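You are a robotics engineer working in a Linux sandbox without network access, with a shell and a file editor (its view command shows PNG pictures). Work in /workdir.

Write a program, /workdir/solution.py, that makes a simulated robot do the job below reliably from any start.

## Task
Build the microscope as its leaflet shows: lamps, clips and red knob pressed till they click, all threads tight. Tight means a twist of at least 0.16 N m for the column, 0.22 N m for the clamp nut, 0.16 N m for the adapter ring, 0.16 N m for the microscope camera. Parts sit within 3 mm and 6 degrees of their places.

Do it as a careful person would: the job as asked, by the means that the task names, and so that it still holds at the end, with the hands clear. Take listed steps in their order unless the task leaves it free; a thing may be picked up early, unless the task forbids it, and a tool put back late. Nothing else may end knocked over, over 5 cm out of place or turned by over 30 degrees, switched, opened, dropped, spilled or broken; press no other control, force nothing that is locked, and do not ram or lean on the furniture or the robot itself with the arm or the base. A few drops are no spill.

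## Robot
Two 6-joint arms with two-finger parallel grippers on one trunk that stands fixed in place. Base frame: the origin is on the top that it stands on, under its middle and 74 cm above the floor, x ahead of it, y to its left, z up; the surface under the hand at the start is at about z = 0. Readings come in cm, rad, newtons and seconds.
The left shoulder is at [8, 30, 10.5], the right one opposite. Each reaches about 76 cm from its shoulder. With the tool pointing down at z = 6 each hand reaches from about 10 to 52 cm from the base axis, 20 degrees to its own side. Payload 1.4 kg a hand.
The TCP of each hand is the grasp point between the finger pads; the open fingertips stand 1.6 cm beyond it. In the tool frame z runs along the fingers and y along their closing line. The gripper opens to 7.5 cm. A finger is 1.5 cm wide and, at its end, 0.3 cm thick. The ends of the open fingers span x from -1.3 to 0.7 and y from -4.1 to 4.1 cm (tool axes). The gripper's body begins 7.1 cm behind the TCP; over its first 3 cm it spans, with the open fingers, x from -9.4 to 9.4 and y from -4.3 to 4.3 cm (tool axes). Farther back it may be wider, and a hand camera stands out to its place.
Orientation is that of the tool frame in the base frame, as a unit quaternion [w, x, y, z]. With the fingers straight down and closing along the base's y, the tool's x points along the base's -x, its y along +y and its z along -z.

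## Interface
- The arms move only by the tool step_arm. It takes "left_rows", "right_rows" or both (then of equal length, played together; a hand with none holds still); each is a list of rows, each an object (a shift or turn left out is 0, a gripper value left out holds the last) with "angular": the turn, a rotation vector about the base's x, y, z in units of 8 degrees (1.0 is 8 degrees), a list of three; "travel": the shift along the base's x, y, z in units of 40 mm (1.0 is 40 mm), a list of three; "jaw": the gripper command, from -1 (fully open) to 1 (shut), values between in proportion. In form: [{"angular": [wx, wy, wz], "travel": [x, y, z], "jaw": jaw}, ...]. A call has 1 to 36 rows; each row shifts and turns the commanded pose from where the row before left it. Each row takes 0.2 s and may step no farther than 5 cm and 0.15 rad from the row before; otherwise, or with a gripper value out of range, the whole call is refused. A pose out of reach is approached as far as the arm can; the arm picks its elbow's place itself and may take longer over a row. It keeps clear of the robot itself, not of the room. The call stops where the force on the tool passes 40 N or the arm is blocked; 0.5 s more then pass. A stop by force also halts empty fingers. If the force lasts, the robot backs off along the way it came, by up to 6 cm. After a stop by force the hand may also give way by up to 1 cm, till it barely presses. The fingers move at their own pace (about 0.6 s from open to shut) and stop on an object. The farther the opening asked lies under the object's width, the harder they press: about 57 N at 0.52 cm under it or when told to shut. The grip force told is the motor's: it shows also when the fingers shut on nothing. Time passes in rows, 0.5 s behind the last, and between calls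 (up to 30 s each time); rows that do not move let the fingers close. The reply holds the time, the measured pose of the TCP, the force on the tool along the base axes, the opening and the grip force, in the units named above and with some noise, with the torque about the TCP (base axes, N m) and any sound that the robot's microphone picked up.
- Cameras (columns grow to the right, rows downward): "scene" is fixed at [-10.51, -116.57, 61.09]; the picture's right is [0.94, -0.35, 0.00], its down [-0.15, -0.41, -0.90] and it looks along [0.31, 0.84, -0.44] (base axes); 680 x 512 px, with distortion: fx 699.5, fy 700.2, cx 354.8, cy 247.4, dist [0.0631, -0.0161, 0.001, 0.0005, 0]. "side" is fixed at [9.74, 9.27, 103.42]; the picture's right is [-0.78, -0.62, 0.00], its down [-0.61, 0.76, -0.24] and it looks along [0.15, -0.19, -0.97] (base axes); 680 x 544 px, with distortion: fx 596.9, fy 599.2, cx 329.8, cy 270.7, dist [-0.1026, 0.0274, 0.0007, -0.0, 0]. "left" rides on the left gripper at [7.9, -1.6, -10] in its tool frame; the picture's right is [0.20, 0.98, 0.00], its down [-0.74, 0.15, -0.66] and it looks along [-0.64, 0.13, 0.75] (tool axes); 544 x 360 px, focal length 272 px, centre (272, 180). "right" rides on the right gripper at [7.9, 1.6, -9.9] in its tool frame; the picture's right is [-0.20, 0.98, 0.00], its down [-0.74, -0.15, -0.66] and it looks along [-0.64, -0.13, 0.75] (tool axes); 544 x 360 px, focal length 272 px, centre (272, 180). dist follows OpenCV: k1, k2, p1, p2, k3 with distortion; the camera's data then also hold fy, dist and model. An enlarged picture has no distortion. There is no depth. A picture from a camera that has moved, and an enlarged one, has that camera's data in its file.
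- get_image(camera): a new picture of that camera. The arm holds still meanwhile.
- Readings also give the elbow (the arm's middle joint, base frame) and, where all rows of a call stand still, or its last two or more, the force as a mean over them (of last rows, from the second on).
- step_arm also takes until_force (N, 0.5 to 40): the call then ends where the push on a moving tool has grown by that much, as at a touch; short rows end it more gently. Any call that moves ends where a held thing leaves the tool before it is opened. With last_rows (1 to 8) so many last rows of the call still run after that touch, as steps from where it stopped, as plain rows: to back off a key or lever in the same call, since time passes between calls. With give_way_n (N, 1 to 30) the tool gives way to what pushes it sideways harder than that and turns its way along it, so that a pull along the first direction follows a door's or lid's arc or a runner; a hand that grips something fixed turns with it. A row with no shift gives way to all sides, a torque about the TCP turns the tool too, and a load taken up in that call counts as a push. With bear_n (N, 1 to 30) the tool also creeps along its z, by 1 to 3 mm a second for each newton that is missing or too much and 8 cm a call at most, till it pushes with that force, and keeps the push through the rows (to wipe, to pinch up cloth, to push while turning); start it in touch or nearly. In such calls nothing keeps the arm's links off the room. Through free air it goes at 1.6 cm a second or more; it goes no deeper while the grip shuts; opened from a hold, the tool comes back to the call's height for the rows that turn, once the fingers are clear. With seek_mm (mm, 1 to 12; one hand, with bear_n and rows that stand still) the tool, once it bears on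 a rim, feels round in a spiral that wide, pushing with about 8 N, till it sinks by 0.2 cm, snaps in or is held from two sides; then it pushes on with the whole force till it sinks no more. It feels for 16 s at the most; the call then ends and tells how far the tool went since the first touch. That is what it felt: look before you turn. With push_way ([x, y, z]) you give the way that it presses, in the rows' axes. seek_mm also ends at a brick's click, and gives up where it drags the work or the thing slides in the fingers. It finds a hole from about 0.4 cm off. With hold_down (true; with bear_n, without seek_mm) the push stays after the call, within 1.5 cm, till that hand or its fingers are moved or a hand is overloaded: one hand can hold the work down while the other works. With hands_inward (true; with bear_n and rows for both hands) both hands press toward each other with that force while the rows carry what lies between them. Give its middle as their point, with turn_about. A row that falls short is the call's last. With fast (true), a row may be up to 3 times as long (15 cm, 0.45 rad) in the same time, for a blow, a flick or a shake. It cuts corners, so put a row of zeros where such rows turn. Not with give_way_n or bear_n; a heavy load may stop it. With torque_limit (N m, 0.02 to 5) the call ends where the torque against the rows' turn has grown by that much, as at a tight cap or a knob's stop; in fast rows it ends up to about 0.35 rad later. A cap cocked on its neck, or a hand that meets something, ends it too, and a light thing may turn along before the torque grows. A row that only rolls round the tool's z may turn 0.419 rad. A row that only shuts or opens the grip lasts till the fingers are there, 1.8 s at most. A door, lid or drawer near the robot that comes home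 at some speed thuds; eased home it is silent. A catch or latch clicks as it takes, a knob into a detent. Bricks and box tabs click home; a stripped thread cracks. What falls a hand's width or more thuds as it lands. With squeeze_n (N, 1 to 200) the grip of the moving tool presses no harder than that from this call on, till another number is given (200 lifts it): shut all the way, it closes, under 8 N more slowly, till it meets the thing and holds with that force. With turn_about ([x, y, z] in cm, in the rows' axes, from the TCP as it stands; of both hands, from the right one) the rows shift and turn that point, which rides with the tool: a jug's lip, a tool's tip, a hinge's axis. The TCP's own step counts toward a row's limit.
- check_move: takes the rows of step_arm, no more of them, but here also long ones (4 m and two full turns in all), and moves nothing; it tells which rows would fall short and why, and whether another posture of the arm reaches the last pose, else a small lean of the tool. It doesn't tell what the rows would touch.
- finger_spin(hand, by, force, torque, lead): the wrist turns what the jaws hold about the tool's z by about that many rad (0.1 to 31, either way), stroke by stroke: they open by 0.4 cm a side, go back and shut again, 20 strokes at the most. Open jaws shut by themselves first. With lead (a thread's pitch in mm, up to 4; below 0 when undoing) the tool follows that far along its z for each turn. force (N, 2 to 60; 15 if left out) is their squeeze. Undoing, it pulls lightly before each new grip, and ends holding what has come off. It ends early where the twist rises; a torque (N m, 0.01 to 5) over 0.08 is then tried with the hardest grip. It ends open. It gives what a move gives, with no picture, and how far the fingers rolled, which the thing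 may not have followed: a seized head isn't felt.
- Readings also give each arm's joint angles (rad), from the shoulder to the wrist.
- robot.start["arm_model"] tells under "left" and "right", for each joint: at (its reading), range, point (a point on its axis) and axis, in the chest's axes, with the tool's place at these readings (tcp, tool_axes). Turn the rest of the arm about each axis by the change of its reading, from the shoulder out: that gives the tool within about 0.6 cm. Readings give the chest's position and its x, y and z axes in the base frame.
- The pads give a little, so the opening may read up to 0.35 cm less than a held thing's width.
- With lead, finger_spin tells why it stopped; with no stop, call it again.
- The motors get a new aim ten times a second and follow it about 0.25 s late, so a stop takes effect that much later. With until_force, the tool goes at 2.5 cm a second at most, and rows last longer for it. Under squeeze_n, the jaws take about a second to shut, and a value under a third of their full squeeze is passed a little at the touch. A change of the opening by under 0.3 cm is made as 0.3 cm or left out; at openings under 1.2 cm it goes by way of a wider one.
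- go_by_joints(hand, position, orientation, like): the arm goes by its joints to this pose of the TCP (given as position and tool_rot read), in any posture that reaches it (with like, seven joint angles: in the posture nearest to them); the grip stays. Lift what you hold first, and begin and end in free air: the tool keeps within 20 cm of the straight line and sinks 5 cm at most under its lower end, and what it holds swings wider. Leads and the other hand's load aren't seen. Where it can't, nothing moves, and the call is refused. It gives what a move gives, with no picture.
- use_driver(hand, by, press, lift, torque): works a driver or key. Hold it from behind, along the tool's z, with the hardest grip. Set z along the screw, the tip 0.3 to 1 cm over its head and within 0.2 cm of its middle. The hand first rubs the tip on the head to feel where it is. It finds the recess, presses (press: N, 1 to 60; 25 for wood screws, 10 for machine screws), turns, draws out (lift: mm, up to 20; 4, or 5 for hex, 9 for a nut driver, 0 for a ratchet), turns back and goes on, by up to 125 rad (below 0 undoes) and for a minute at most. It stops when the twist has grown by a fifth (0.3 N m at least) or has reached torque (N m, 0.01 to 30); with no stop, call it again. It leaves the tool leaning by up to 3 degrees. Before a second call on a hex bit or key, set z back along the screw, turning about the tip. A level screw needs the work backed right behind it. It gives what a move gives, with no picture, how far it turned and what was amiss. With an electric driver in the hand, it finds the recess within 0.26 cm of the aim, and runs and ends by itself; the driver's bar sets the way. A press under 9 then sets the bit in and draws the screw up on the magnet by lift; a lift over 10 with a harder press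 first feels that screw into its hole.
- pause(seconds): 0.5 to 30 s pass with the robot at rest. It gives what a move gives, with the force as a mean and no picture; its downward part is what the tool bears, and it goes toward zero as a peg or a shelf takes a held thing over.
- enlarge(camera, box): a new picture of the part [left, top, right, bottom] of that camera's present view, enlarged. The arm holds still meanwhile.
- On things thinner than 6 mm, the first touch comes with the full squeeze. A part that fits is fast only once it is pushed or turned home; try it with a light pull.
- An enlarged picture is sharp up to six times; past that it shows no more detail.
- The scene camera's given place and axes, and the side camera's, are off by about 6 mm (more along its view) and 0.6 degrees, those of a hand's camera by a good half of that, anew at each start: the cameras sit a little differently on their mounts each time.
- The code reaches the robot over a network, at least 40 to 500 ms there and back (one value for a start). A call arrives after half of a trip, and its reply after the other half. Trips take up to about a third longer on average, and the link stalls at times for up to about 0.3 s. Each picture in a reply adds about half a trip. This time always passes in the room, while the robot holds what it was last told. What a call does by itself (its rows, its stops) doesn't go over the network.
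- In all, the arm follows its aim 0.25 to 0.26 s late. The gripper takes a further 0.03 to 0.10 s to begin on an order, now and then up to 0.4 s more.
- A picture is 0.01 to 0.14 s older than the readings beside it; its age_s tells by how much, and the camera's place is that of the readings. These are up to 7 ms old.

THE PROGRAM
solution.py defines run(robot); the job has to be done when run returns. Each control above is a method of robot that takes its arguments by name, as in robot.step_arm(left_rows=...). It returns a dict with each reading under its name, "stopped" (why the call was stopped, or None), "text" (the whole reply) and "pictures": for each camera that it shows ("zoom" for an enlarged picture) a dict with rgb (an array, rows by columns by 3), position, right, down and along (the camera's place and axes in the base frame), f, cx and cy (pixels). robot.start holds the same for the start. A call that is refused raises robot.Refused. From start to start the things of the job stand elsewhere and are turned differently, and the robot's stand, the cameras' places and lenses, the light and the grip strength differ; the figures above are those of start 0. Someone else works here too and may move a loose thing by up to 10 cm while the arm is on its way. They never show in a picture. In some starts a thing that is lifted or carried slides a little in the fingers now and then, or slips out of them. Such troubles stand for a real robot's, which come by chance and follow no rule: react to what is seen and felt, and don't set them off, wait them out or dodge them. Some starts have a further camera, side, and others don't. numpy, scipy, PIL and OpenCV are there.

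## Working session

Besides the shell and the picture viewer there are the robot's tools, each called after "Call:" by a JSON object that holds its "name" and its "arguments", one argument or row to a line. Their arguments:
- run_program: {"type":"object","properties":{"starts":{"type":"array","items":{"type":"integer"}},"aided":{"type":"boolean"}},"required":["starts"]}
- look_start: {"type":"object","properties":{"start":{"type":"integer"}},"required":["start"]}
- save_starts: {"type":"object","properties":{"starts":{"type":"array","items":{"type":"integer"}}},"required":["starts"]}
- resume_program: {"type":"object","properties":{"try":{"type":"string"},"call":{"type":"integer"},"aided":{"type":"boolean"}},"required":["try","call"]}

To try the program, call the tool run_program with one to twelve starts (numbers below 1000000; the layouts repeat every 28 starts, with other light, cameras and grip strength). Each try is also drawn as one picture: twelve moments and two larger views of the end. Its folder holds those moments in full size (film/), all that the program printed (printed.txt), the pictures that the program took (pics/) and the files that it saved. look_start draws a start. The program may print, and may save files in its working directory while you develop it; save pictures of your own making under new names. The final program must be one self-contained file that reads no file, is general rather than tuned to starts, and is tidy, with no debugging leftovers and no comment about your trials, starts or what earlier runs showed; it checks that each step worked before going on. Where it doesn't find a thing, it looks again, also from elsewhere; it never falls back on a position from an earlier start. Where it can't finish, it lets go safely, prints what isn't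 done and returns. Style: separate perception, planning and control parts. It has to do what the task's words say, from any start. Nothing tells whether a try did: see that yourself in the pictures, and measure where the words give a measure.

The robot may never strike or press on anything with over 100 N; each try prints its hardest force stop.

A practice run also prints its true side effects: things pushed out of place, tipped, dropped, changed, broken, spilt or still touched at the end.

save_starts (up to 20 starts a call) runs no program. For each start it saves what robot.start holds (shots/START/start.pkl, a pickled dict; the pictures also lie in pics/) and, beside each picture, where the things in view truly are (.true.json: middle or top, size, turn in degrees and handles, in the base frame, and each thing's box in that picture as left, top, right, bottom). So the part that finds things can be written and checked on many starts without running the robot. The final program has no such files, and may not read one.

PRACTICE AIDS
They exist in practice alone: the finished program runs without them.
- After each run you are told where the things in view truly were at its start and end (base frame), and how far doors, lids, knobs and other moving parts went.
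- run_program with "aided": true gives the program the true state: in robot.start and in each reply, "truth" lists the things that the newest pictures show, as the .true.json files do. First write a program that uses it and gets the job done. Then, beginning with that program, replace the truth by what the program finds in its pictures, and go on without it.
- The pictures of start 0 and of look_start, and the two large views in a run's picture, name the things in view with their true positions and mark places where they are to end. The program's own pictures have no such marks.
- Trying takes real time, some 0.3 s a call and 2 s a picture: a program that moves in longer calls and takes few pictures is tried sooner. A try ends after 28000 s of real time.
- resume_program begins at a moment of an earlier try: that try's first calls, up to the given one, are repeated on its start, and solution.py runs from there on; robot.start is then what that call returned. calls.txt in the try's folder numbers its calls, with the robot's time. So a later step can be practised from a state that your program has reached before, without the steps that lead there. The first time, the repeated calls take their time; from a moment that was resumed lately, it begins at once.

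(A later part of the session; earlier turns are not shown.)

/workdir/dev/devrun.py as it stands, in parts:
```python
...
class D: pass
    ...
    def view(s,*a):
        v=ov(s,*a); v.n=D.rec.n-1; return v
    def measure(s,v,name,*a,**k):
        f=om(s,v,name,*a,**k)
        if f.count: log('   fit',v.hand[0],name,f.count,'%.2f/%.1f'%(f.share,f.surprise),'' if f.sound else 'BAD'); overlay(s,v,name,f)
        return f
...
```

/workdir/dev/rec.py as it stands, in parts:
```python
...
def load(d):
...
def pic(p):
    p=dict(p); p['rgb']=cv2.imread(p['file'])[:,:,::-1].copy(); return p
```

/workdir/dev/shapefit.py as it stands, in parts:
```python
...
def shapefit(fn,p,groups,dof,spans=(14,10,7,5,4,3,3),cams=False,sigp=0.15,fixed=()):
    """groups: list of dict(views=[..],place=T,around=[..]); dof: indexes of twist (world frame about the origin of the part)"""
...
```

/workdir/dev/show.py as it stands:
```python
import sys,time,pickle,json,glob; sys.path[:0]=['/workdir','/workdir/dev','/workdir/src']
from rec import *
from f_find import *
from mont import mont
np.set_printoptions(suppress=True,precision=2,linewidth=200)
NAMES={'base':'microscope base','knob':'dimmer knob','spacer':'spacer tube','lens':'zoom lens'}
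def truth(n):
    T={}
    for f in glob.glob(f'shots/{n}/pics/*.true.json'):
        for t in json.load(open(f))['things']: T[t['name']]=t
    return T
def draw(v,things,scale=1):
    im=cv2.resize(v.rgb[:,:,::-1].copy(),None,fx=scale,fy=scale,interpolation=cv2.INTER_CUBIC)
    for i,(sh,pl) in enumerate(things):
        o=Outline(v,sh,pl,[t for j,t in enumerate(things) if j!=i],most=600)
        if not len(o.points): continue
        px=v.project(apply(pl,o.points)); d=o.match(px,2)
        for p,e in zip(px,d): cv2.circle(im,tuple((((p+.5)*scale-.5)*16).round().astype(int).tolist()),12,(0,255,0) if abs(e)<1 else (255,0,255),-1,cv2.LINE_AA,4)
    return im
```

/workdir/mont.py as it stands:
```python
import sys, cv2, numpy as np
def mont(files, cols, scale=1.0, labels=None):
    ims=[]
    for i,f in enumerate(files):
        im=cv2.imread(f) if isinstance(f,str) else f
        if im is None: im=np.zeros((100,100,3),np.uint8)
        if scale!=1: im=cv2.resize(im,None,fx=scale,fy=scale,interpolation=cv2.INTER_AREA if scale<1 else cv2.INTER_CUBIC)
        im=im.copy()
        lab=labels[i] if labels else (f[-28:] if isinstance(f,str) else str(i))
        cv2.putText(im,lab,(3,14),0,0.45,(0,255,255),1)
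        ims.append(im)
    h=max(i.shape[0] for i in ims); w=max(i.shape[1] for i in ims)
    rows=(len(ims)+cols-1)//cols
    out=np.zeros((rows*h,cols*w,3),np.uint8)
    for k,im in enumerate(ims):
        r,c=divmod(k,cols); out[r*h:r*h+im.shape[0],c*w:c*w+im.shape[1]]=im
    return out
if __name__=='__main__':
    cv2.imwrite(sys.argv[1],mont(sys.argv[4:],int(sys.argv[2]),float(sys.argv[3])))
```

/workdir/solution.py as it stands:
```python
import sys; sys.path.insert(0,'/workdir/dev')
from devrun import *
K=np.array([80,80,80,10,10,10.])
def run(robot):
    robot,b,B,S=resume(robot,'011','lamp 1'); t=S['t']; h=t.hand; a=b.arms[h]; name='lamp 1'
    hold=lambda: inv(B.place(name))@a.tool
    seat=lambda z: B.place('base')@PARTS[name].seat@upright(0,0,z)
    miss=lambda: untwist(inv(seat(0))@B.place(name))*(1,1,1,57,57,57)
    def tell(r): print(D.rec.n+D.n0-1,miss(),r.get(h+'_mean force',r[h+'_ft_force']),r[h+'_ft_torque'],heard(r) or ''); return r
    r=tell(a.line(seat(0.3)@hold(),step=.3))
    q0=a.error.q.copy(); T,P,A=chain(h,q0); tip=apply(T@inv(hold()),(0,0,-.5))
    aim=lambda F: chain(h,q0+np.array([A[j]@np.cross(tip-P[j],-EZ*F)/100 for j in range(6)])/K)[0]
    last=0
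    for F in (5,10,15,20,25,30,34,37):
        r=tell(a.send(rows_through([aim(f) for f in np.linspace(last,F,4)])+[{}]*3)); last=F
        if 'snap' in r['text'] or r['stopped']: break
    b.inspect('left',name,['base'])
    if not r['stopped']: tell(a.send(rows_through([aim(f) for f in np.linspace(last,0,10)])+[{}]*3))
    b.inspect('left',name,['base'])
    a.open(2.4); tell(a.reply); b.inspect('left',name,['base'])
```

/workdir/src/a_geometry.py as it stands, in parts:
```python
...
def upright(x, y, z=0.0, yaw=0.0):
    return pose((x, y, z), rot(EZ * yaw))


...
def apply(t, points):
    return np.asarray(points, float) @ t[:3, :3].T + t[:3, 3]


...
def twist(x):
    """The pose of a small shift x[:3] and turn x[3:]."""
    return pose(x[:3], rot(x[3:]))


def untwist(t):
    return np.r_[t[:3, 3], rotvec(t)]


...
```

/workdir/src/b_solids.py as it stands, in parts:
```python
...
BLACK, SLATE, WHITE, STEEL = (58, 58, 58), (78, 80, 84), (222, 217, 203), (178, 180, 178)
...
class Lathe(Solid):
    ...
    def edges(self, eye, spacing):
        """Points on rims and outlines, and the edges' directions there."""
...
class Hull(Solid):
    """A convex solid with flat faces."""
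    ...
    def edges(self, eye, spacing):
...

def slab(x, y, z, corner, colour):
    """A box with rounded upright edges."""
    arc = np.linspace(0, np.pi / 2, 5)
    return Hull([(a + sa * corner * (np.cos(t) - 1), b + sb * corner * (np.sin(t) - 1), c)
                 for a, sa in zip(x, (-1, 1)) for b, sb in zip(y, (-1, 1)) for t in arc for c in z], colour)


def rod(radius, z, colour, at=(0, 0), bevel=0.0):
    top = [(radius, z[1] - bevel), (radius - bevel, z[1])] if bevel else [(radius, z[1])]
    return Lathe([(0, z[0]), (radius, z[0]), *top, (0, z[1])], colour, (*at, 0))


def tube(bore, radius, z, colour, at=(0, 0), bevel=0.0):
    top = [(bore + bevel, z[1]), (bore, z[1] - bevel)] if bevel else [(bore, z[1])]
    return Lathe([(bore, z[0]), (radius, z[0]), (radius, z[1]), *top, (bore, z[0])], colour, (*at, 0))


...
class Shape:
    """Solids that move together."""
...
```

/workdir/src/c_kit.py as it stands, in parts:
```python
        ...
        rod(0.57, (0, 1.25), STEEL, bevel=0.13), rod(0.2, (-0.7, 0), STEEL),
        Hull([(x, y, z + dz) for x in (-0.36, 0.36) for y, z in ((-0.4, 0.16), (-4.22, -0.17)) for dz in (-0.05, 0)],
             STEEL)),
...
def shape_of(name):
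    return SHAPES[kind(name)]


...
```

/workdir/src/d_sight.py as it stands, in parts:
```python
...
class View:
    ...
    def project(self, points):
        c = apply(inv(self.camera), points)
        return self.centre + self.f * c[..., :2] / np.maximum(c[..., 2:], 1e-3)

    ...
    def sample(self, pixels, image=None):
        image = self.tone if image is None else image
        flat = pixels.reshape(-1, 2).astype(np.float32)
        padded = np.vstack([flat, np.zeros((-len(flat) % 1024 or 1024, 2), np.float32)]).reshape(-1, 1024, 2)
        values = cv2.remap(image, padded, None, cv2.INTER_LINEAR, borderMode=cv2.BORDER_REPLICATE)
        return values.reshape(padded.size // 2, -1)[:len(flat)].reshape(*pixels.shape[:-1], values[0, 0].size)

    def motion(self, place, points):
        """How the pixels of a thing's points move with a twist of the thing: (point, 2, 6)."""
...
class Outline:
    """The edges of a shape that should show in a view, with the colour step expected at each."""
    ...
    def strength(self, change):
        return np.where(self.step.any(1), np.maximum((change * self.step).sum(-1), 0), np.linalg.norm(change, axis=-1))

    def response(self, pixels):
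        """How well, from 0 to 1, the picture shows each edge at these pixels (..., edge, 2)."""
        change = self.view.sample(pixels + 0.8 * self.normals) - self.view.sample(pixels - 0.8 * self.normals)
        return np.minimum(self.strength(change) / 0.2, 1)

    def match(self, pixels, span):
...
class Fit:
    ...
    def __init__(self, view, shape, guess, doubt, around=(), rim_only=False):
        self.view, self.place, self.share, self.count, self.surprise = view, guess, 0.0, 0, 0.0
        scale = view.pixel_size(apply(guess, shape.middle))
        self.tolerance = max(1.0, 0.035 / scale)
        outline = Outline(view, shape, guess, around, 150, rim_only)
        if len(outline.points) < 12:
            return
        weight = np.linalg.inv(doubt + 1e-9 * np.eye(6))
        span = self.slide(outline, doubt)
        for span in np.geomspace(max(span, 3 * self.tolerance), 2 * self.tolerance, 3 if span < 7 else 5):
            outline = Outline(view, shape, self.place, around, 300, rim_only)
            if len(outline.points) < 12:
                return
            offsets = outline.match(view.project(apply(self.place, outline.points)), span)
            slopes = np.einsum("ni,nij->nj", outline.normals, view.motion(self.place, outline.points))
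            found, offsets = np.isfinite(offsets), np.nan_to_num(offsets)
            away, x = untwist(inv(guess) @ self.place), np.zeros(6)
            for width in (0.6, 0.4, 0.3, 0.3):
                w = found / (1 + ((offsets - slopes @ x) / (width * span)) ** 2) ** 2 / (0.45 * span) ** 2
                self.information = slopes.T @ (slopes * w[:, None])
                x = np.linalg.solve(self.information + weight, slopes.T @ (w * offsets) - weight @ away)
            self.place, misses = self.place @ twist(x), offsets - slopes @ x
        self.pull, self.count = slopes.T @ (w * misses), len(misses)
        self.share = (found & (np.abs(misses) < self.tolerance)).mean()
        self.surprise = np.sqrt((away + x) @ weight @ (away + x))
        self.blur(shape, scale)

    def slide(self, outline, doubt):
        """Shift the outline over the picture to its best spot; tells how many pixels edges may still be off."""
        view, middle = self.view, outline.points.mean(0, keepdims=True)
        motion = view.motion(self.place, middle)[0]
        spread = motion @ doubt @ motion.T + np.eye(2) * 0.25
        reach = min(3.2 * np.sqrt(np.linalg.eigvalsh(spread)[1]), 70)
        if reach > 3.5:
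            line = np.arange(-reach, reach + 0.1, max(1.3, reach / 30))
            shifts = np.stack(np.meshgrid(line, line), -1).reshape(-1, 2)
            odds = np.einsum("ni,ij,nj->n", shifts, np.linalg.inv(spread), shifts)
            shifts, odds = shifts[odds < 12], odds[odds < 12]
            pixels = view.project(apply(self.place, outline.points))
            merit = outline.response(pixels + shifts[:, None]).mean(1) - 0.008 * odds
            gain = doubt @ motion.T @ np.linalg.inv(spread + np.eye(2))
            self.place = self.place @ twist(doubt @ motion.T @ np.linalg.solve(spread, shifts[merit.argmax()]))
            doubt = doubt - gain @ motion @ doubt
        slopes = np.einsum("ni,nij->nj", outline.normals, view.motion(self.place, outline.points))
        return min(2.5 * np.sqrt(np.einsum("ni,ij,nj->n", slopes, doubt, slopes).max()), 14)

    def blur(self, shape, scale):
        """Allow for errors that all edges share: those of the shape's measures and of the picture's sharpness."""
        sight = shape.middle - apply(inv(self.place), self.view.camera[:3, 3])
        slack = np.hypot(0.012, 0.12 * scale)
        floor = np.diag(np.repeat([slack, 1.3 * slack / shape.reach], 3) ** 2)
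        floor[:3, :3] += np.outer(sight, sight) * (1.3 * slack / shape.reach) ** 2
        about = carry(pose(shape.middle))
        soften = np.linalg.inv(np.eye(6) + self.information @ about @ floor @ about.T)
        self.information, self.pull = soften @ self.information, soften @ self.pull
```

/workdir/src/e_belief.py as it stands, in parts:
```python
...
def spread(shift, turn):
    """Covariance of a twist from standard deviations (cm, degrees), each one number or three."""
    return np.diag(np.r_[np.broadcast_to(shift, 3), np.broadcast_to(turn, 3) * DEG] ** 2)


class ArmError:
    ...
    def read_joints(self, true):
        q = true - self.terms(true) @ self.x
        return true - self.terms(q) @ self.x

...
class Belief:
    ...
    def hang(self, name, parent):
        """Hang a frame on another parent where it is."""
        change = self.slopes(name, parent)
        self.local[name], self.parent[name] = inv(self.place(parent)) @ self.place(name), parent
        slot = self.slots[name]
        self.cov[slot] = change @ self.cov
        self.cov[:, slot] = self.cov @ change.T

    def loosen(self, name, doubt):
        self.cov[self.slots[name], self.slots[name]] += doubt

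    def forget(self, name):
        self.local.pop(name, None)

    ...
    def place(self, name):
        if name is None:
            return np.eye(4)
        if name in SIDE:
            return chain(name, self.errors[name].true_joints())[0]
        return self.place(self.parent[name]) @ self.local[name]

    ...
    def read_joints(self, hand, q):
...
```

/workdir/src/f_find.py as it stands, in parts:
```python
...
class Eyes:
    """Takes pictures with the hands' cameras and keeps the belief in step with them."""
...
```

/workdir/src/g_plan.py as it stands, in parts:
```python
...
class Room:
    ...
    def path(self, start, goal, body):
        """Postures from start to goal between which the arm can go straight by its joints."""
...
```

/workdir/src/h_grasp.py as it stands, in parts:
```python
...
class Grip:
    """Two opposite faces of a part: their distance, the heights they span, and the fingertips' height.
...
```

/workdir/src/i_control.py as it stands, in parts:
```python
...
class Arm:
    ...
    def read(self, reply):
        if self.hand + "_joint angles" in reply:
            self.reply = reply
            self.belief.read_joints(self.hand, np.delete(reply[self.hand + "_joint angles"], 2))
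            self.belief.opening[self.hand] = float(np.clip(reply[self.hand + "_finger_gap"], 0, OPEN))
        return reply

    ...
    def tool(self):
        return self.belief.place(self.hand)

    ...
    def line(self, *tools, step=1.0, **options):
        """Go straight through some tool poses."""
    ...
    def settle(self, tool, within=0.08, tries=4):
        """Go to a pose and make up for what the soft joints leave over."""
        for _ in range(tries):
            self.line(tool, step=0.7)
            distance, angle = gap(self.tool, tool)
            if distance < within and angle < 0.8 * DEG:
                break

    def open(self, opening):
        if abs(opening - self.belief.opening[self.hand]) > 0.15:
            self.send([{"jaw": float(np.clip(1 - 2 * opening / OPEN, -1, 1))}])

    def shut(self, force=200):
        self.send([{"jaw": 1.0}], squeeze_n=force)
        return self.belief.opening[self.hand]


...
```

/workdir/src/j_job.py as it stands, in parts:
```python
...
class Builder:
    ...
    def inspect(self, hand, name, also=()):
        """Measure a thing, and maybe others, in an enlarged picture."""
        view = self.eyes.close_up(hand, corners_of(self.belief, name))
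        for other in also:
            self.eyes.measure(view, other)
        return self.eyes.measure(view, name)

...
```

```bash
cd /workdir; python - <<'E'
import cv2,glob,sys
sys.path.insert(0,'.')
from mont import mont
fs=sorted(glob.glob('runs/013_start0/im/*'))[-3:]+['runs/011_start0/im/0128_zoom.jpg','runs/011_start0/im/0110_zoom.jpg','runs/011_start0/im/0116_zoom.jpg']
ims=[cv2.imread(f) for f in fs]; ims=[(255*(i/255.)**.6).astype('uint8') for i in ims]
cv2.imwrite('v/a.png',mont(ims,3,1,[f[-14:] for f in fs]))
E
```

```text
(no output)
```

View /workdir/v/a.png

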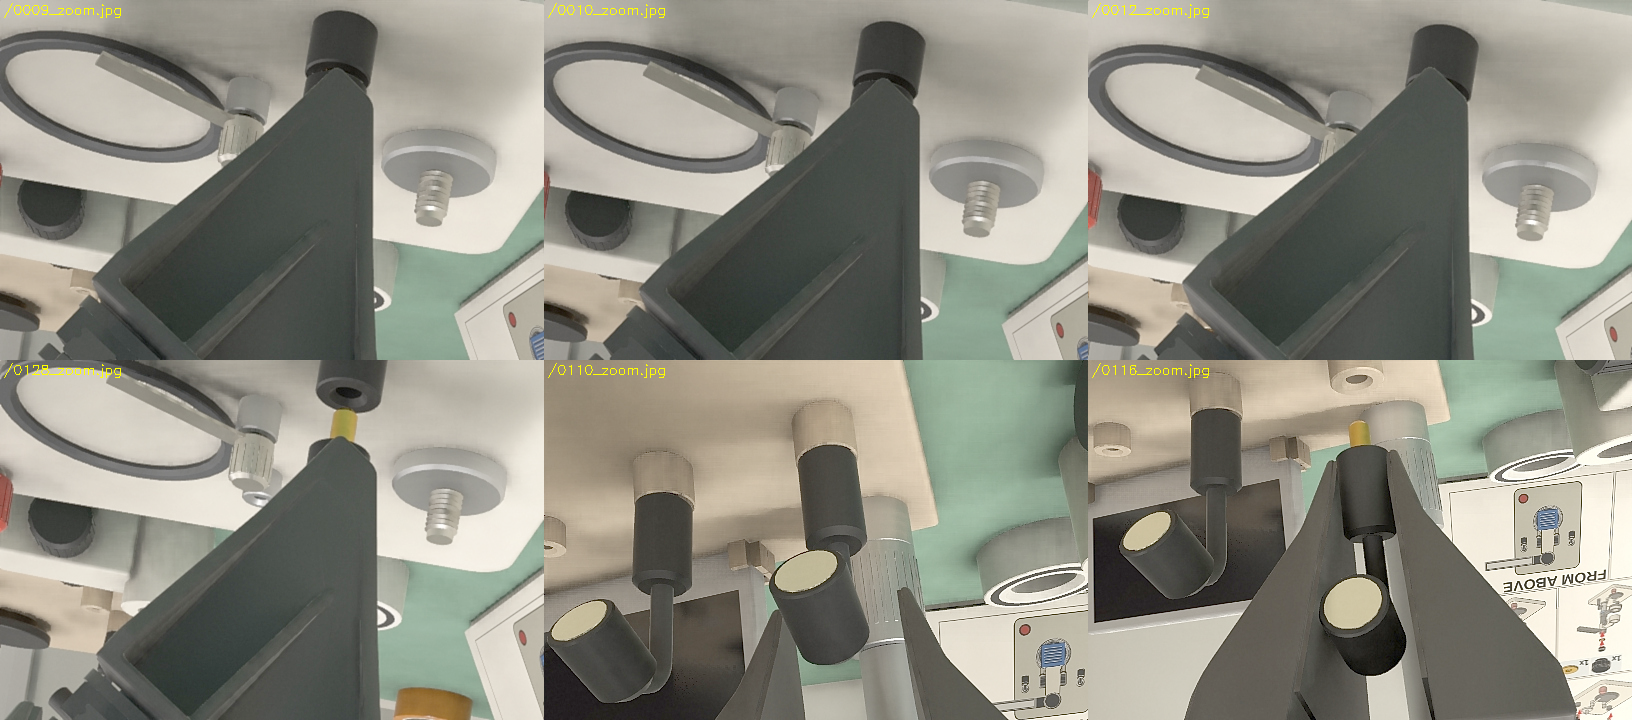

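```bash
cd /workdir; python - <<'E'
s=open('solution.py').read()
s=s.replace("    q0=a.error.q","    tell(a.line(seat(0.0)@hold(),step=.3)); a.open(2.3); B.hang(name,'base'); a.settle(seat(0)@Grip(1.5,(0,2.3),1.1).tool(t.heading,t.lean),.1,3); a.shut(); B.hang(name,h+' fingers'); b.inspect('left',name,['base'])\n    q0=a.error.q")
s=s.replace("(5,10,15,20,25,30,34,37)","(10,15,20,24,27,30)")
open('solution.py','w').write(s)
E
```

```text
(no output)
```

Call:
{"name": "resume_program", "arguments": {
  "try": "011_start0",
  "call": 129
}}

```text
start 0: the program ran to its end; ended at 228 s after 16 calls; force stops 0; side effects: none; picture: runs/014_start0/film.png
truly, at the start (base frame, cm): microscope base middle [37.6, -6.6, 2.0], turned -84.0 degrees; stage plate middle [25.7, -41.9, 1.8], turned -75.0 degrees; collar middle [12.3, 4.8, 0.6], turned -98.0 degrees; lamp bracket middle [28.3, 8.7, 1.0], turned -92.0 degrees; ring light middle [44.2, -21.2, 1.1], turned -75.0 degrees; spacer tube middle [22.8, 17.0, 2.3], turned -99.0 degrees; focus arm middle [30.8, -21.0, 2.0], turned -89.0 degrees; screen bracket middle [45.6, 17.5, 0.9], turned -104.0 degrees; brass washer middle [25.2, -33.6, 1.7], turned -75.0 degrees; zoom lens middle [34.6, 21.3, 4.8], turned -89.0 degrees; small monitor middle [40.9, -39.0, 4.4], turned -75.0 degrees; stage clip middle [34.0, -40.3, 1.9], turned -75.0 degrees; spot lamp middle [31.1, -31.0, 4.4], turned -75.0 degrees; stage clip middle [35.1, -44.7, 1.9], turned -75.0 degrees; spot lamp middle [32.3, -35.6, 4.4], turned -75.0 degrees; dimmer knob middle [32.1, 15.3, 0.9], turned -65.0 degrees
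truly, at the end (base frame, cm): microscope base middle [37.6, -6.5, 2.0], turned -84.0 degrees; stage plate middle [25.1, -41.4, 1.8], turned -77.0 degrees; collar middle [12.3, 4.8, 0.6], turned -98.0 degrees; lamp bracket middle [28.3, 8.7, 1.0], turned -92.0 degrees; ring light middle [44.2, -21.2, 1.1], turned -75.0 degrees; spacer tube middle [22.8, 17.0, 2.3], turned -99.0 degrees; focus arm middle [30.8, -21.0, 2.0], turned -89.0 degrees; screen bracket middle [45.6, 17.5, 0.9], turned -104.0 degrees; brass washer middle [24.9, -33.2, 1.7], turned -77.0 degrees; zoom lens middle [34.6, 21.3, 4.8], turned -89.0 degrees; small monitor middle [40.4, -39.1, 4.4], turned -77.0 degrees; stage clip middle [37.4, -3.5, 3.2], turned -110.0 degrees; spot lamp middle [40.0, -0.4, 5.6], turned -88.0 degrees; stage clip middle [34.4, -44.4, 1.9], turned -83.0 degrees; spot lamp middle [31.7, -35.5, 4.3], turned -76.0 degrees; dimmer knob middle [29.7, -13.2, 3.2], turned -122.0 degrees
130 [-0.    0.    0.46  0.1   0.11 -0.06] [0.1, 0.1, 1.7] [-0.04, -0.01, -0.01] 
131 [-0.01  0.02  0.13  0.23  0.12 -0.07] [0.8, 0.7, 2.1] [-0.02, 0.02, -0.01] 
138 [ 0.04 -0.19 -0.15 -0.38  0.01 -0.15] [1.09, 1.11, 9.36] [0.02, -0.03, -0.02] 
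139 [ 0.12 -0.26 -0.25 -0.38 -0.08 -0.18] [0.09, 0.56, 13.73] [-0.01, -0.07, -0.02] 
140 [ 0.17 -0.31 -0.36 -0.47 -0.15 -0.19] [0.41, 0.72, 18.62] [-0.22, 0.02, -0.09] ['heard: snap']
142 [ 0.01 -0.03 -0.17  0.02  0.06 -0.25] [-0.19, -0.73, 0.02] [-0.27, -0.02, -0.07] 
144 [ 0.04 -0.01 -0.16  0.12 -0.07 -0.31] [0.23, 0.38, -1.26] [0.04, -0.01, 0.0]
```

```bash
cd /workdir
python - <<'E'
s=open('src/d_sight.py').read()
a=s.index("    def slide(self, outline, doubt):"); b=s.index("    def blur(self")
s=s[:a]+'''    def hunt(self, shape, doubt, around, rim_only):
        """Try the outline at the places that the doubt allows, from coarse to fine; tells the doubt that is left."""
        for _ in range(4):
            values, vectors = np.linalg.eigh(doubt)
            root = vectors * np.sqrt(np.maximum(values, 0))
            outline = Outline(self.view, shape, self.place, around, 100, rim_only)
            if len(outline.points) < 12:
                break
            slopes = np.einsum("ni,nij->nj", outline.normals, self.view.motion(self.place, outline.points)) @ root
            _, gains, ways = np.linalg.svd(slopes / np.sqrt(len(slopes)), full_matrices=False)
            if gains[0] < 1.3 * self.tolerance:
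                break
            step = 1.3
            while np.prod(1 + 2 * np.floor(3.2 * gains / step)) > 9000:
                step *= 1.15
            counts = np.floor(3.2 * gains / step)
            grid = np.stack(np.meshgrid(*[np.arange(-n, n + 1) * step / gain for n, gain in zip(counts, gains + 1e-9)]), -1)
            grid = grid.reshape(-1, 6)[(grid.reshape(-1, 6) ** 2).sum(1) < 13]
            twists = grid @ ways @ root.T
            turns = Rotation.from_rotvec(twists[:, 3:]).as_matrix()
            pixels = self.view.project(apply(self.place, outline.points @ turns.transpose(0, 2, 1) + twists[:, None, :3]))
            merit = outline.response(pixels, max(1.0, 0.55 * step)).mean(1) - 0.008 * (grid ** 2).sum(1)
            self.place = self.place @ twist(twists[merit.argmax()])
            root = root @ ways.T * np.minimum(1, 0.6 * step / (gains + 1e-9))
            doubt = root @ root.T
        return doubt

'''+s[b:]
s=s.replace('''        outline = Outline(view, shape, guess, around, 150, rim_only)
        if len(outline.points) < 12:
            return
        weight = np.linalg.inv(doubt + 1e-9 * np.eye(6))
        span = self.slide(outline, doubt)
''','''        left = self.hunt(shape, doubt, around, rim_only)
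        outline = Outline(view, shape, self.place, around, 150, rim_only)
        if len(outline.points) < 12:
            return
        weight = np.linalg.inv(doubt + 1e-9 * np.eye(6))
        slopes = np.einsum("ni,nij->nj", outline.normals, view.motion(self.place, outline.points))
        span = min(2.5 * np.sqrt(np.einsum("ni,ij,nj->n", slopes, left, slopes).max()), 14)
''')
s=s.replace('''    def response(self, pixels):
        """How well, from 0 to 1, the picture shows each edge at these pixels (..., edge, 2)."""
        change = self.view.sample(pixels + 0.8 * self.normals) - self.view.sample(pixels - 0.8 * self.normals)
        return np.minimum(self.strength(change) / 0.2, 1)
''','''    def response(self, pixels, width=1.0):
        """How well, from 0 to 1, the picture shows each edge at these pixels (..., edge, 2), give or take a width."""
        across = 0.8 * width * self.normals
        change = self.strength(self.view.sample(pixels + across) - self.view.sample(pixels - across))
        return np.minimum(change / (0.2 * width ** 0.3), 1)
''')
s=s.replace("max(1.0, 0.035 / scale)","max(1.0, 0.04 / scale)")
open('src/d_sight.py','w').write(s)
s=open('src/c_kit.py').read()
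s=s.replace("for y, z in ((-0.4, 0.16), (-4.22, -0.17)) for dz in (-0.05, 0)]","for y, z in ((-0.4, 0.16), (-4.22, -0.17)) for dz in (-0.01, 0)]")
open('src/c_kit.py','w').write(s)
E
cat dev/shapefit.py | head -60; cat t2.py
```

```text
from fitdev import *
from scipy.spatial import cKDTree
import pm
def shapefit(fn,p,groups,dof,spans=(14,10,7,5,4,3,3),cams=False,sigp=0.15,fixed=()):
    """groups: list of dict(views=[..],place=T,around=[..]); dof: indexes of twist (world frame about the origin of the part)"""
    fn(p); keys=[k for k in p if k not in fixed]; p0=dict(p)
    for span in spans:
        sh=fn(p); shs=[fn(dict(p,**{k:p[k]+1e-4})) for k in keys]; rows=[]; n=len(keys); blocks=[]
        for g in groups:
            g['i']=n; n+=len(dof)
            for v in g['views']:
                v.i=n; n+=6*cams
        A=np.zeros((n,n)); b=np.zeros(n); data=[]
        for g in groups:
            pl=g['place']
            for v in g['views']:
                o=Outline(v,sh,pl,g.get('around',()),most=900)
                if len(o.points)<5: continue
                W=apply(pl,o.points); px=v.project(W); d=o.match(px,span); ok=np.isfinite(d); J=np.zeros((len(W),n))
                eye=v.camera[:3,3]; sp=4*max(np.linalg.norm(apply(pl,sh.middle)-eye),5)/v.f
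                e0=sh.edges(pl,eye,sp)[0]; idx=cKDTree(e0).query(o.points)[1]
                for k,s2 in enumerate(shs):
                    e=s2.edges(pl,eye,sp)[0]; e=e[idx] if len(e)==len(e0) else e[cKDTree(e).query(o.points)[1]]
                    J[:,k]=np.clip(((v.project(apply(pl,e))-px)*o.normals).sum(1)/1e-4,-150,150)
                for j,k in enumerate(dof):
                    J[:,g['i']+j]=((v.project(apply(mv(pl,np.eye(6)[k]*1e-4),o.points))-px)*o.normals).sum(1)/1e-4
                if cams:
                    c=v.camera
                    for k in range(6):
                        v.camera=c@twist(np.eye(6)[k]*1e-4); J[:,v.i+k]=((v.project(W)-px)*o.normals).sum(1)/1e-4
                    v.camera=c
                data.append((J[ok],d[ok]))
        J=np.vstack([a for a,_ in data]); d=np.concatenate([a for _,a in data]); x=np.zeros(n)
        Pr=np.full(n,1.0); Pr[:len(keys)]=4/sigp**2; e=np.zeros(n); e[:len(keys)]=[p[k]-p0[k] for k in keys]
        for g in groups:
            for v in g['views']:
                if cams:
                    t=inv(v.told)@v.camera; e[v.i:v.i+6]=np.r_[t[:3,3],rotvec(t)]; Pr[v.i:v.i+6]=getattr(v,'prior',[4,4,2,3e4,3e4,3e4])
        for it in range(6):
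            w=1/(1+((d-J@x)/(0.3*span))**2)**2; H=J.T@(J*w[:,None])+np.diag(Pr); x=np.linalg.solve(H,J.T@(w*d)-Pr*e)
        for k,key in enumerate(keys): p[key]+=x[k]
        for g in groups:
            t=np.zeros(6); t[dof]=x[g['i']:g['i']+len(dof)]; g['place']=mv(g['place'],t)
            for v in g['views']:
                if cams: v.camera=v.camera@twist(x[v.i:v.i+6])
    sd=np.sqrt(np.diag(np.linalg.inv(H)))*3
    print(fn.__name__,'inl %.2f'%(abs(d-J@x)<1).mean(),' '.join('%s=%.2f%s'%(k,p[k],'?' if sd[i]>0.05 else '') for i,k in enumerate(keys)))
    return fn(p)
def mv(pl,x): return pose(pl[:3,3]+x[:3],rot(x[3:])@pl[:3,:3])
import sys; sys.path.insert(0,'dev')
from show import *
def main(d,verbose):
    L=load(d); b=Belief(); ey=Eyes(None,b); ims=[]; n=int(d.split('start')[1]); T=truth(n); t0=time.time()
    for e in L:
        for h in SIDE:
            if h+'_joint angles' in e[3]: b.read_joints(h,np.delete(e[3][h+'_joint angles'],2))
        if e[1]!='get_image': continue
        h=e[2]['camera']; v=ey.view(pic(e[3]['pictures'][h]),h); ey.measure_fingers(v); F=ey.measure_all(v); new=[]
        for name in ON_TABLE:
            if not b.knows(name) and b.knows('base')|(name=='base') and ey.search(v,name): new.append(name)
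        if 'tray' in new: F.update({k:ey.measure(v,k,.7) for k in ON_TRAY})
        if verbose: print(h,' '.join(f'{k} {f.share:.2f}/{f.surprise:.1f}{"" if f.sound else "X"}' for k,f in F.items() if f.count),'NEW',new)
        v.camera=b.place(h+' eye'); v.hidden_by=b.hand_things(h); ims.append(draw(v,b.things()))
    print(d,'t %.0f'%(time.time()-t0),'missing',[(k,ey.hints.get(k)) for k in ON_TABLE if not b.knows(k)])
    t=T['microscope base']; G=upright(*t['centre'][:2],0,t['yaw']*DEG)@inv(b.place('base')); s=''
    for k in b.names():
        t=T.get(NAMES.get(k,k))
        if t and k in('knob','spacer','lens','collar','ring light'): s+=' %s %.2f'%(k,np.linalg.norm((G@b.place(k))[:2,3]-t['centre'][:2]))
    print(s,[(k,b.local[k][:3,3]) for k in ('column','monitor') if b.knows(k)])
    cv2.imwrite('v/a.png',mont(ims,3))
for d in sys.argv[2:]: main(d,int(sys.argv[1]))
```

```bash
cd /workdir; cat > dev/off.py <<'E'
"""offline: checkpoint belief + recorded pictures"""
from show import *
import os
def state(run,tag):
    d=sorted(glob.glob('/workdir/runs/'+run+'*'))[-1]; S=pickle.load(open(f'{d}/state_{tag}.pkl','rb')); n0=int(open(d+'/n0').read()) if os.path.exists(d+'/n0') else 0
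    L={e[0]+n0:e for e in load(d) if e[1]!='note'}; ey=Eyes(None,S['belief'])
    def view(n):
        e=L[n]; return ey.view(pic(list(e[3]['pictures'].values())[0]),e[2]['camera'])
    return S['belief'],ey,view,L
E
cat > t8.py <<'E'
import sys; sys.path.insert(0,'dev')
from off import *
B,ey,view,L=state('011','clip 1'); name='clip 1'
B.loosen(name,spread(.1,(2,2,10))); V=[view(92),view(91)]
for it in range(2):
  for v in V:
    for k in (name,'base'):
        t=time.time(); f=ey.measure(v,k,.5); print(k,f.count,f.share,f.surprise,'%.2f'%(time.time()-t))
print(untwist(inv(B.place('base')@upright(*CLIPS_AT[0],2.95))@B.place(name))*(1,1,1,57,57,57))
ims=[]
for v in V:
    v.camera=B.place(v.hand+' eye'); ims.append(draw(v,[(shape_of(k),B.place(k)) for k in(name,'base','knob')],1.5))
cv2.imwrite('v/a.png',mont(ims,2))
E
python t8.py
```

```text
clip 1 300 0.8333333333333334 1.892891714109809 0.13
base 300 0.7733333333333333 1.9531363383960094 0.06
clip 1 293 0.9146757679180887 3.6787764185091985 0.07
base 300 0.73 1.2232608045703237 0.07
clip 1 300 0.83 0.5225327416344381 0.04
base 300 0.7633333333333333 1.2861300250710903 0.06
clip 1 292 0.9143835616438356 1.7170217981689762 0.06
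base 300 0.7333333333333333 1.0924738944864776 0.07
[ -0.05  -0.03   1.3    1.7   -5.33 -15.08]
```

View /workdir/v/a.png

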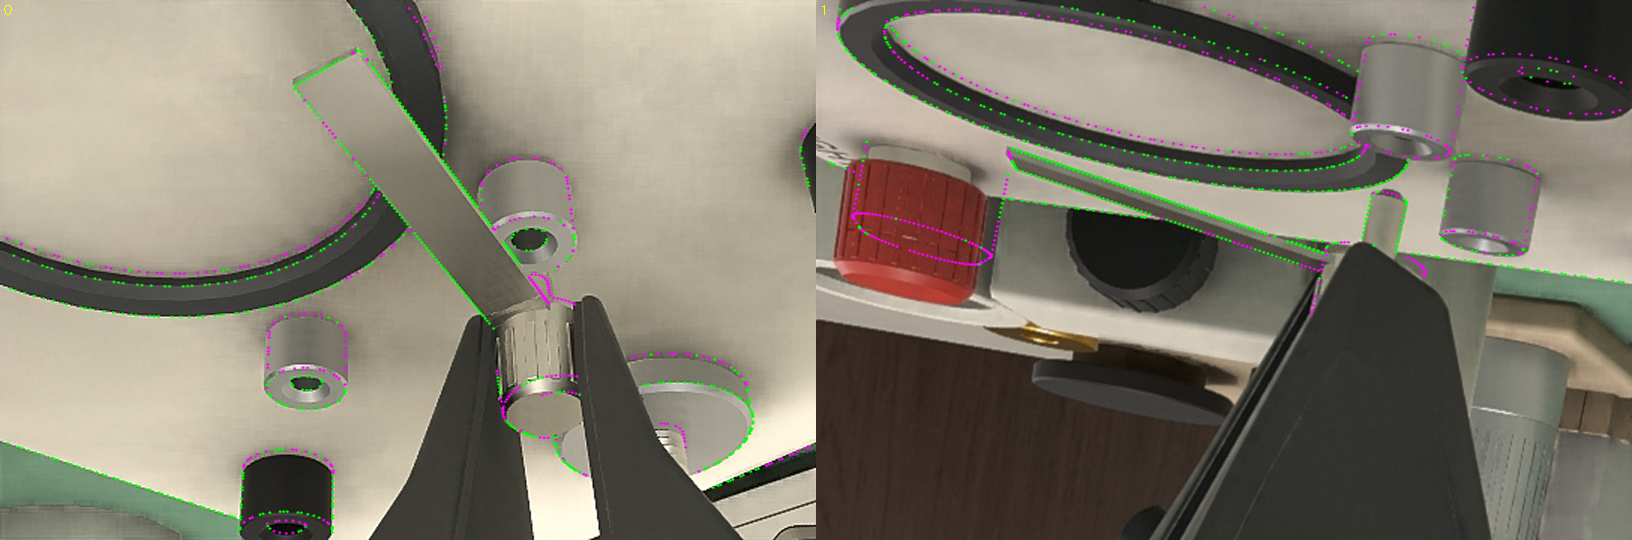

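```bash
cd /workdir; cat dev/pm.py | head -20; sed -i 's/^from fitdev import \*/from off import */; /^import pm/d' dev/shapefit.py
cat > t8.py <<'E'
import sys; sys.path.insert(0,'dev')
from shapefit import *
B,ey,view,L=state('011','survey'); V=[]
for k in('knob','clip 1','lamp 1'): B.forget(k)
for n in sorted(L):
    if n<=18: continue
    e=L[n]
    for h in SIDE:
        if h+'_joint angles' in e[3]: B.read_joints(h,np.delete(e[3][h+'_joint angles'],2)); B.opening[h]=e[3][h+'_finger_gap']
    if e[1] in('get_image','enlarge') and n not in(49,50,53,54,57,58,95,96,99,100,103,104) and n<130:
        v=view(n); f=ey.measure(v,'base',.5)
        if f.sound and f.count>150:
            G=inv(f.place); v.camera=v.told=G@v.camera; v.hidden_by=[(s,G@p) for s,p in v.hidden_by]; v.prior=[100,100,100,1e4,1e4,1e4]; v.n=n; V.append(v)
print([v.n for v in V])
def base(p):
    d=lambda k,v: p.setdefault(k,v)
    st=(0,d('sy',-2.5)); co=(0,d('cy',7.5)); kn=(d('kx',5.8),d('ky',-8.5))
    return Shape(slab((-8,8),(-11,11),(d('z0',.4),2.0),d('cor',1.35),WHITE),
      tube(d('ri',3.05),d('ro',3.6),(2.0,d('rz',2.33)),SLATE,st,d('rb',.11)),
      rod(d('fr',1.7),(2,d('fz',2.6)),STEEL,co,.05),rod(d('sr',.5),(2.6,d('sz',4.03)),STEEL,co,d('sb',.1)),
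      rod(d('br',.78),(2,d('bz',2.3)),STEEL,kn),rod(d('pr',.3),(2.3,d('pz',3.35)),STEEL,kn,.12),
      *[tube(d('li',.33),d('lo',.8),(2,d('lz',3.22)),BLACK,(s*d('lx',5.8),d('ly',4.2)),d('lb',.12)) for s in(-1,1)],
      *[tube(d('ci',.22),d('co',.56),(2,d('cz',2.95)),STEEL,(s*d('cx',2.2),d('cyy',1.8)),d('cb',.12)) for s in(-1,1)])
p={}; sh=shapefit(base,p,[dict(views=V,place=np.eye(4))],[],spans=(7,5,4,3,3,2.5),cams=True)
cv2.imwrite('v/a.png',mont([draw(v,[(sh,np.eye(4))],1.5) for v in V if v.n in(91,92,37,128)],2))
E
python t8.py
```

```text
"""dev only: parametric models for measuring"""
import sys; sys.path.insert(0,'/workdir/src')
from b_solids import *
def G(p): return lambda k,v=None:p.setdefault(k,v)
def base(p):
    g=G(p); top=2.0; cy=g('coly',7.5)
    return Shape(slab((-8,8),(-11,11),(g('bot',0.4),top),g('corner',1.4),WHITE),
       tube(g('rin',3.1),g('rout',3.6),(top,g('ringtop',2.3)),SLATE,(0,g('sty',-2.5)),g('rbev',0.12)),
       rod(g('flr',1.7),(top,g('flz',2.4)),STEEL,(0,cy),0.05), rod(g('studr',0.5),(p['flz'],g('studz',4.0)),STEEL,(0,cy),0.1),
       rod(g('kr',0.8),(top,g('kz',2.2)),STEEL,(g('kx',5.8),g('ky',-8.6))), rod(g('ksr',0.3),(p['kz'],g('ksz',3.3)),STEEL,(p['kx'],p['ky']),0.12),
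       *[tube(g('lb',0.3),g('lr',0.8),(top,g('lz',3.2)),BLACK,(s*g('lx',5.8),g('ly',4.3)),g('lbev',0.15)) for s in (-1,1)],
       *[tube(g('cb',0.22),g('cr',0.6),(top,g('cz',2.8)),STEEL,(s*g('cx',2.2),g('cy',1.9)),g('cbev',0.14)) for s in (-1,1)])
def knob(p): g=G(p); return Shape(rod(g('r',1.1),(0,g('h',1.7)),RED,bevel=g('b',0.15)))
def plate(p): g=G(p); return Shape(rod(g('r',3.0),(0,g('h',0.6)),BLACK))
def washer(p): g=G(p); return Shape(tube(g('bore',0.46),g('r',1.5),(0,g('h',0.3)),BRASS))
def collar(p): g=G(p); return Shape(tube(g('bore',1.04),g('r',1.7),(0,g('h',1.2)),BLUE))
def spacer(p): g=G(p); return Shape(tube(g('bore',1.04),g('r',1.45),(0,g('h',4.5)),BLACK))
def ringlight(p):
    g=G(p); h=g('h',2.2); b=g('bore',1.6)
    return Shape(Lathe([(b,0),(g('r',2.75),0),(p['r'],h),(g('r1',2.5),h),(g('r2',2.1),h),(g('r3',1.9),h),(b,g('z3',1.9)),(b,0)],WHITE,paint={3:BLACK}))
[33, 34, 36, 37, 39, 40, 42, 43, 45, 46, 73, 74, 76, 77, 79, 82, 85, 86, 88, 89, 91, 92, 107, 119, 120, 122, 123, 125, 126, 128, 129]
base inl 0.83 sy=-2.51 cy=7.57 kx=5.85 ky=-8.56 z0=0.39 cor=1.30 ri=3.09 ro=3.60 rz=2.30 rb=0.14 fr=1.72 fz=2.58 sr=0.48 sz=4.03 sb=0.09 br=0.81 bz=2.29 pr=0.30 pz=3.35 li=0.30 lo=0.80 lz=3.19 lx=5.85 ly=4.24 lb=0.12 ci=0.22 co=0.61 cz=2.87 cx=2.23 cyy=1.83 cb=0.07
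```

View /workdir/v/a.png

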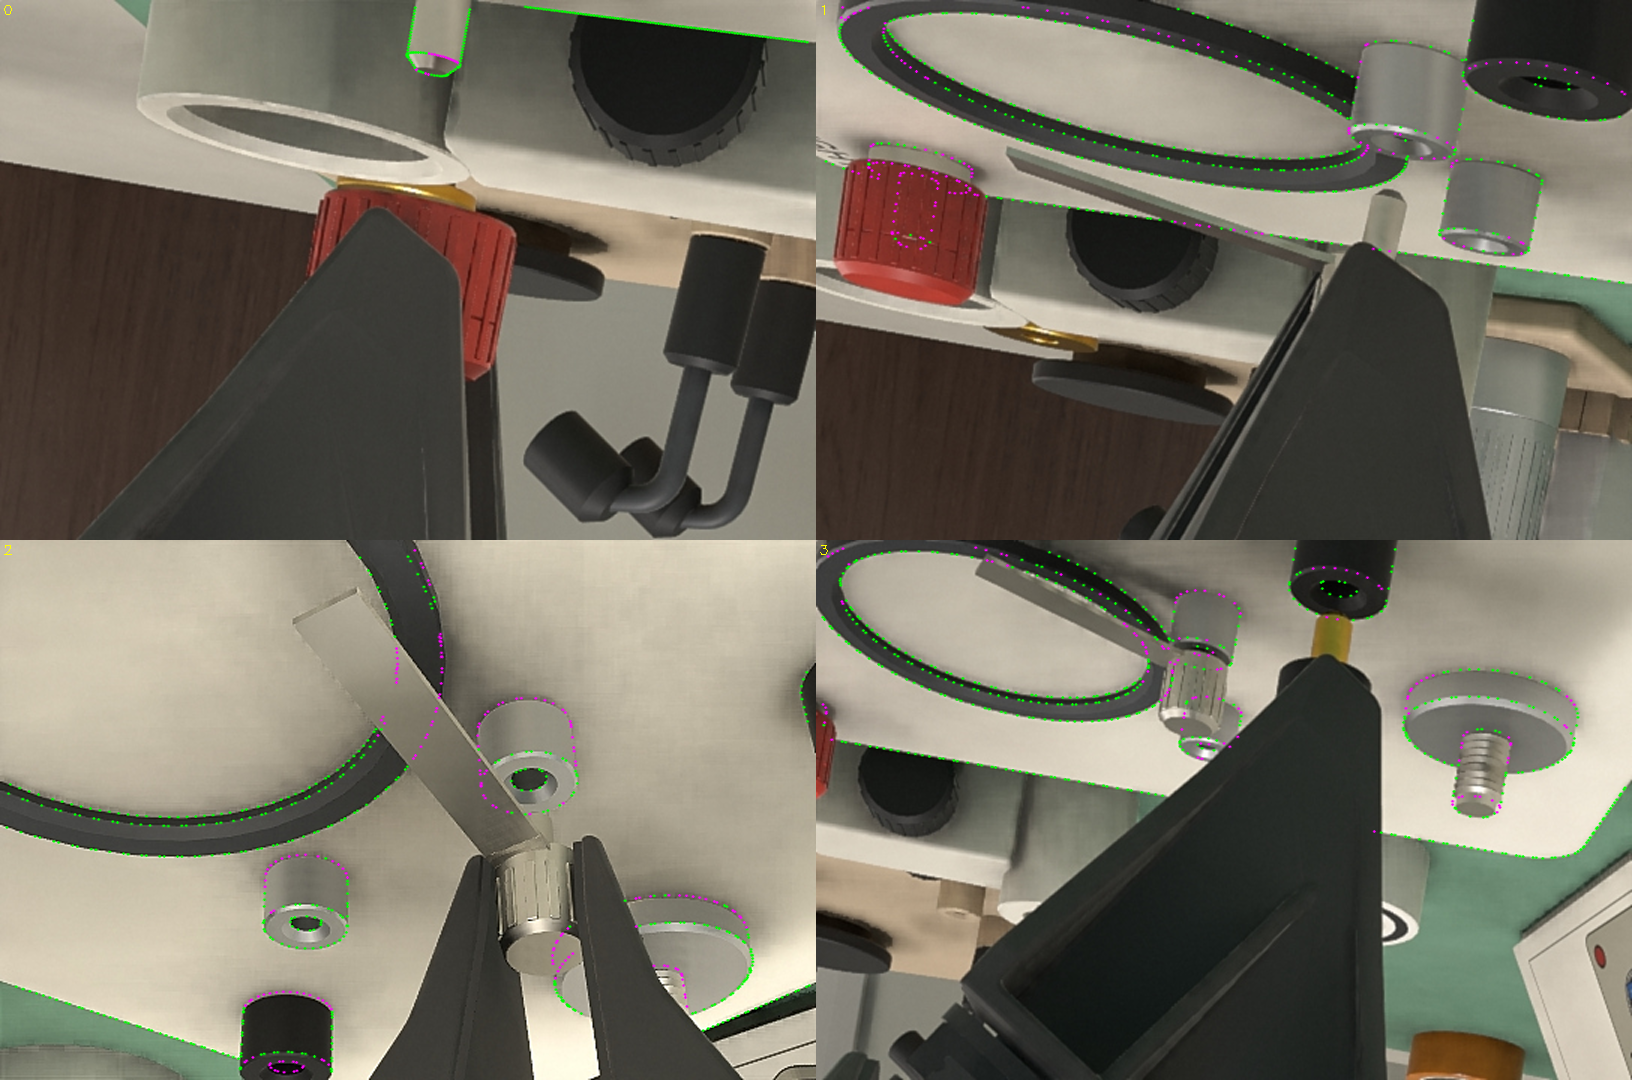

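```bash
cd /workdir; python - <<'E'
s=open('t8.py').read()
s=s.replace("slab((-8,8),(-11,11)","slab((-d('hx',8),d('hx',8)),(-d('hy',11),d('hy',11))").replace("cams=True)","cams=True,fixed=('sy','cy','kx','ky','lx','ly','cx','cyy'))")
s=s[:s.index("cv2.imwrite")]
open('t8.py','w').write(s)
E
python t8.py | tail -1; grep -h -A12 '"microscope base"' shots/0/pics/*side.true.json | tr -d ' \n' | cut -c1-300
```

```text
base inl 0.83 hx=7.91 hy=10.90 z0=0.42 cor=1.33 ri=3.06 ro=3.57 rz=2.29 rb=0.14 fr=1.70 fz=2.57 sr=0.48 sz=4.21 sb=0.35 br=0.80 bz=2.28 pr=0.30 pz=3.33 li=0.30 lo=0.79 lz=3.18 lb=0.12 ci=0.22 co=0.60 cz=2.86 cb=0.08
{"time_s":0.0,"things":[{"name":"microscopebase","centre":[37.6,-6.6,2.0],"size":[16.0,22.0,4.0],"yaw":-84.0,"tilt":0,"foot_top_z":[0.0,4.0],"box":[187,177,334,310]},{"name":"stageplate","centre":[25.7,-41.9,1.8],"size":[6.0,6.0,0.6],"yaw":-75.0,"tilt":0,"foot_top_z":[1.5,2.1],"box":[416,122,440,153
```

```bash
cd /workdir; python - <<'E'
s=open('src/b_solids.py').read()
a=s.index("def slab("); b=s.index("def rod(")
s=s[:a]+'''def slab(x, y, z, corner, colour, bevel=0.0):
    """A box with rounded upright edges."""
    arc = np.linspace(0, np.pi / 2, 5)
    levels = [(z[0], corner), (z[1] - bevel, corner), (z[1], corner - bevel)][:3 if bevel else 2]
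    return Hull([(a + sa * (r * np.cos(t) - corner), b + sb * (r * np.sin(t) - corner), c)
                 for a, sa in zip(x, (-1, 1)) for b, sb in zip(y, (-1, 1)) for t in arc for c, r in levels], colour)


'''+s[b:]
open('src/b_solids.py','w').write(s)
s=open('t8.py').read()
s=s.replace("d('cor',1.35),WHITE)","d('cor',1.35),WHITE,d('bev',.15))").replace("fixed=(","fixed=('sz','sb',")
open('t8.py','w').write(s)
E
python t8.py | tail -1
```

```text
base inl 0.84 hx=8.01 hy=11.03 z0=0.50 cor=1.49 bev=0.18 ri=3.05 ro=3.56 rz=2.29 rb=0.14 fr=1.70 fz=2.56 sr=0.48 br=0.81 bz=2.26 pr=0.30 pz=3.31 li=0.32 lo=0.79 lz=3.18 lb=0.13 ci=0.22 co=0.60 cz=2.86 cb=0.08
```

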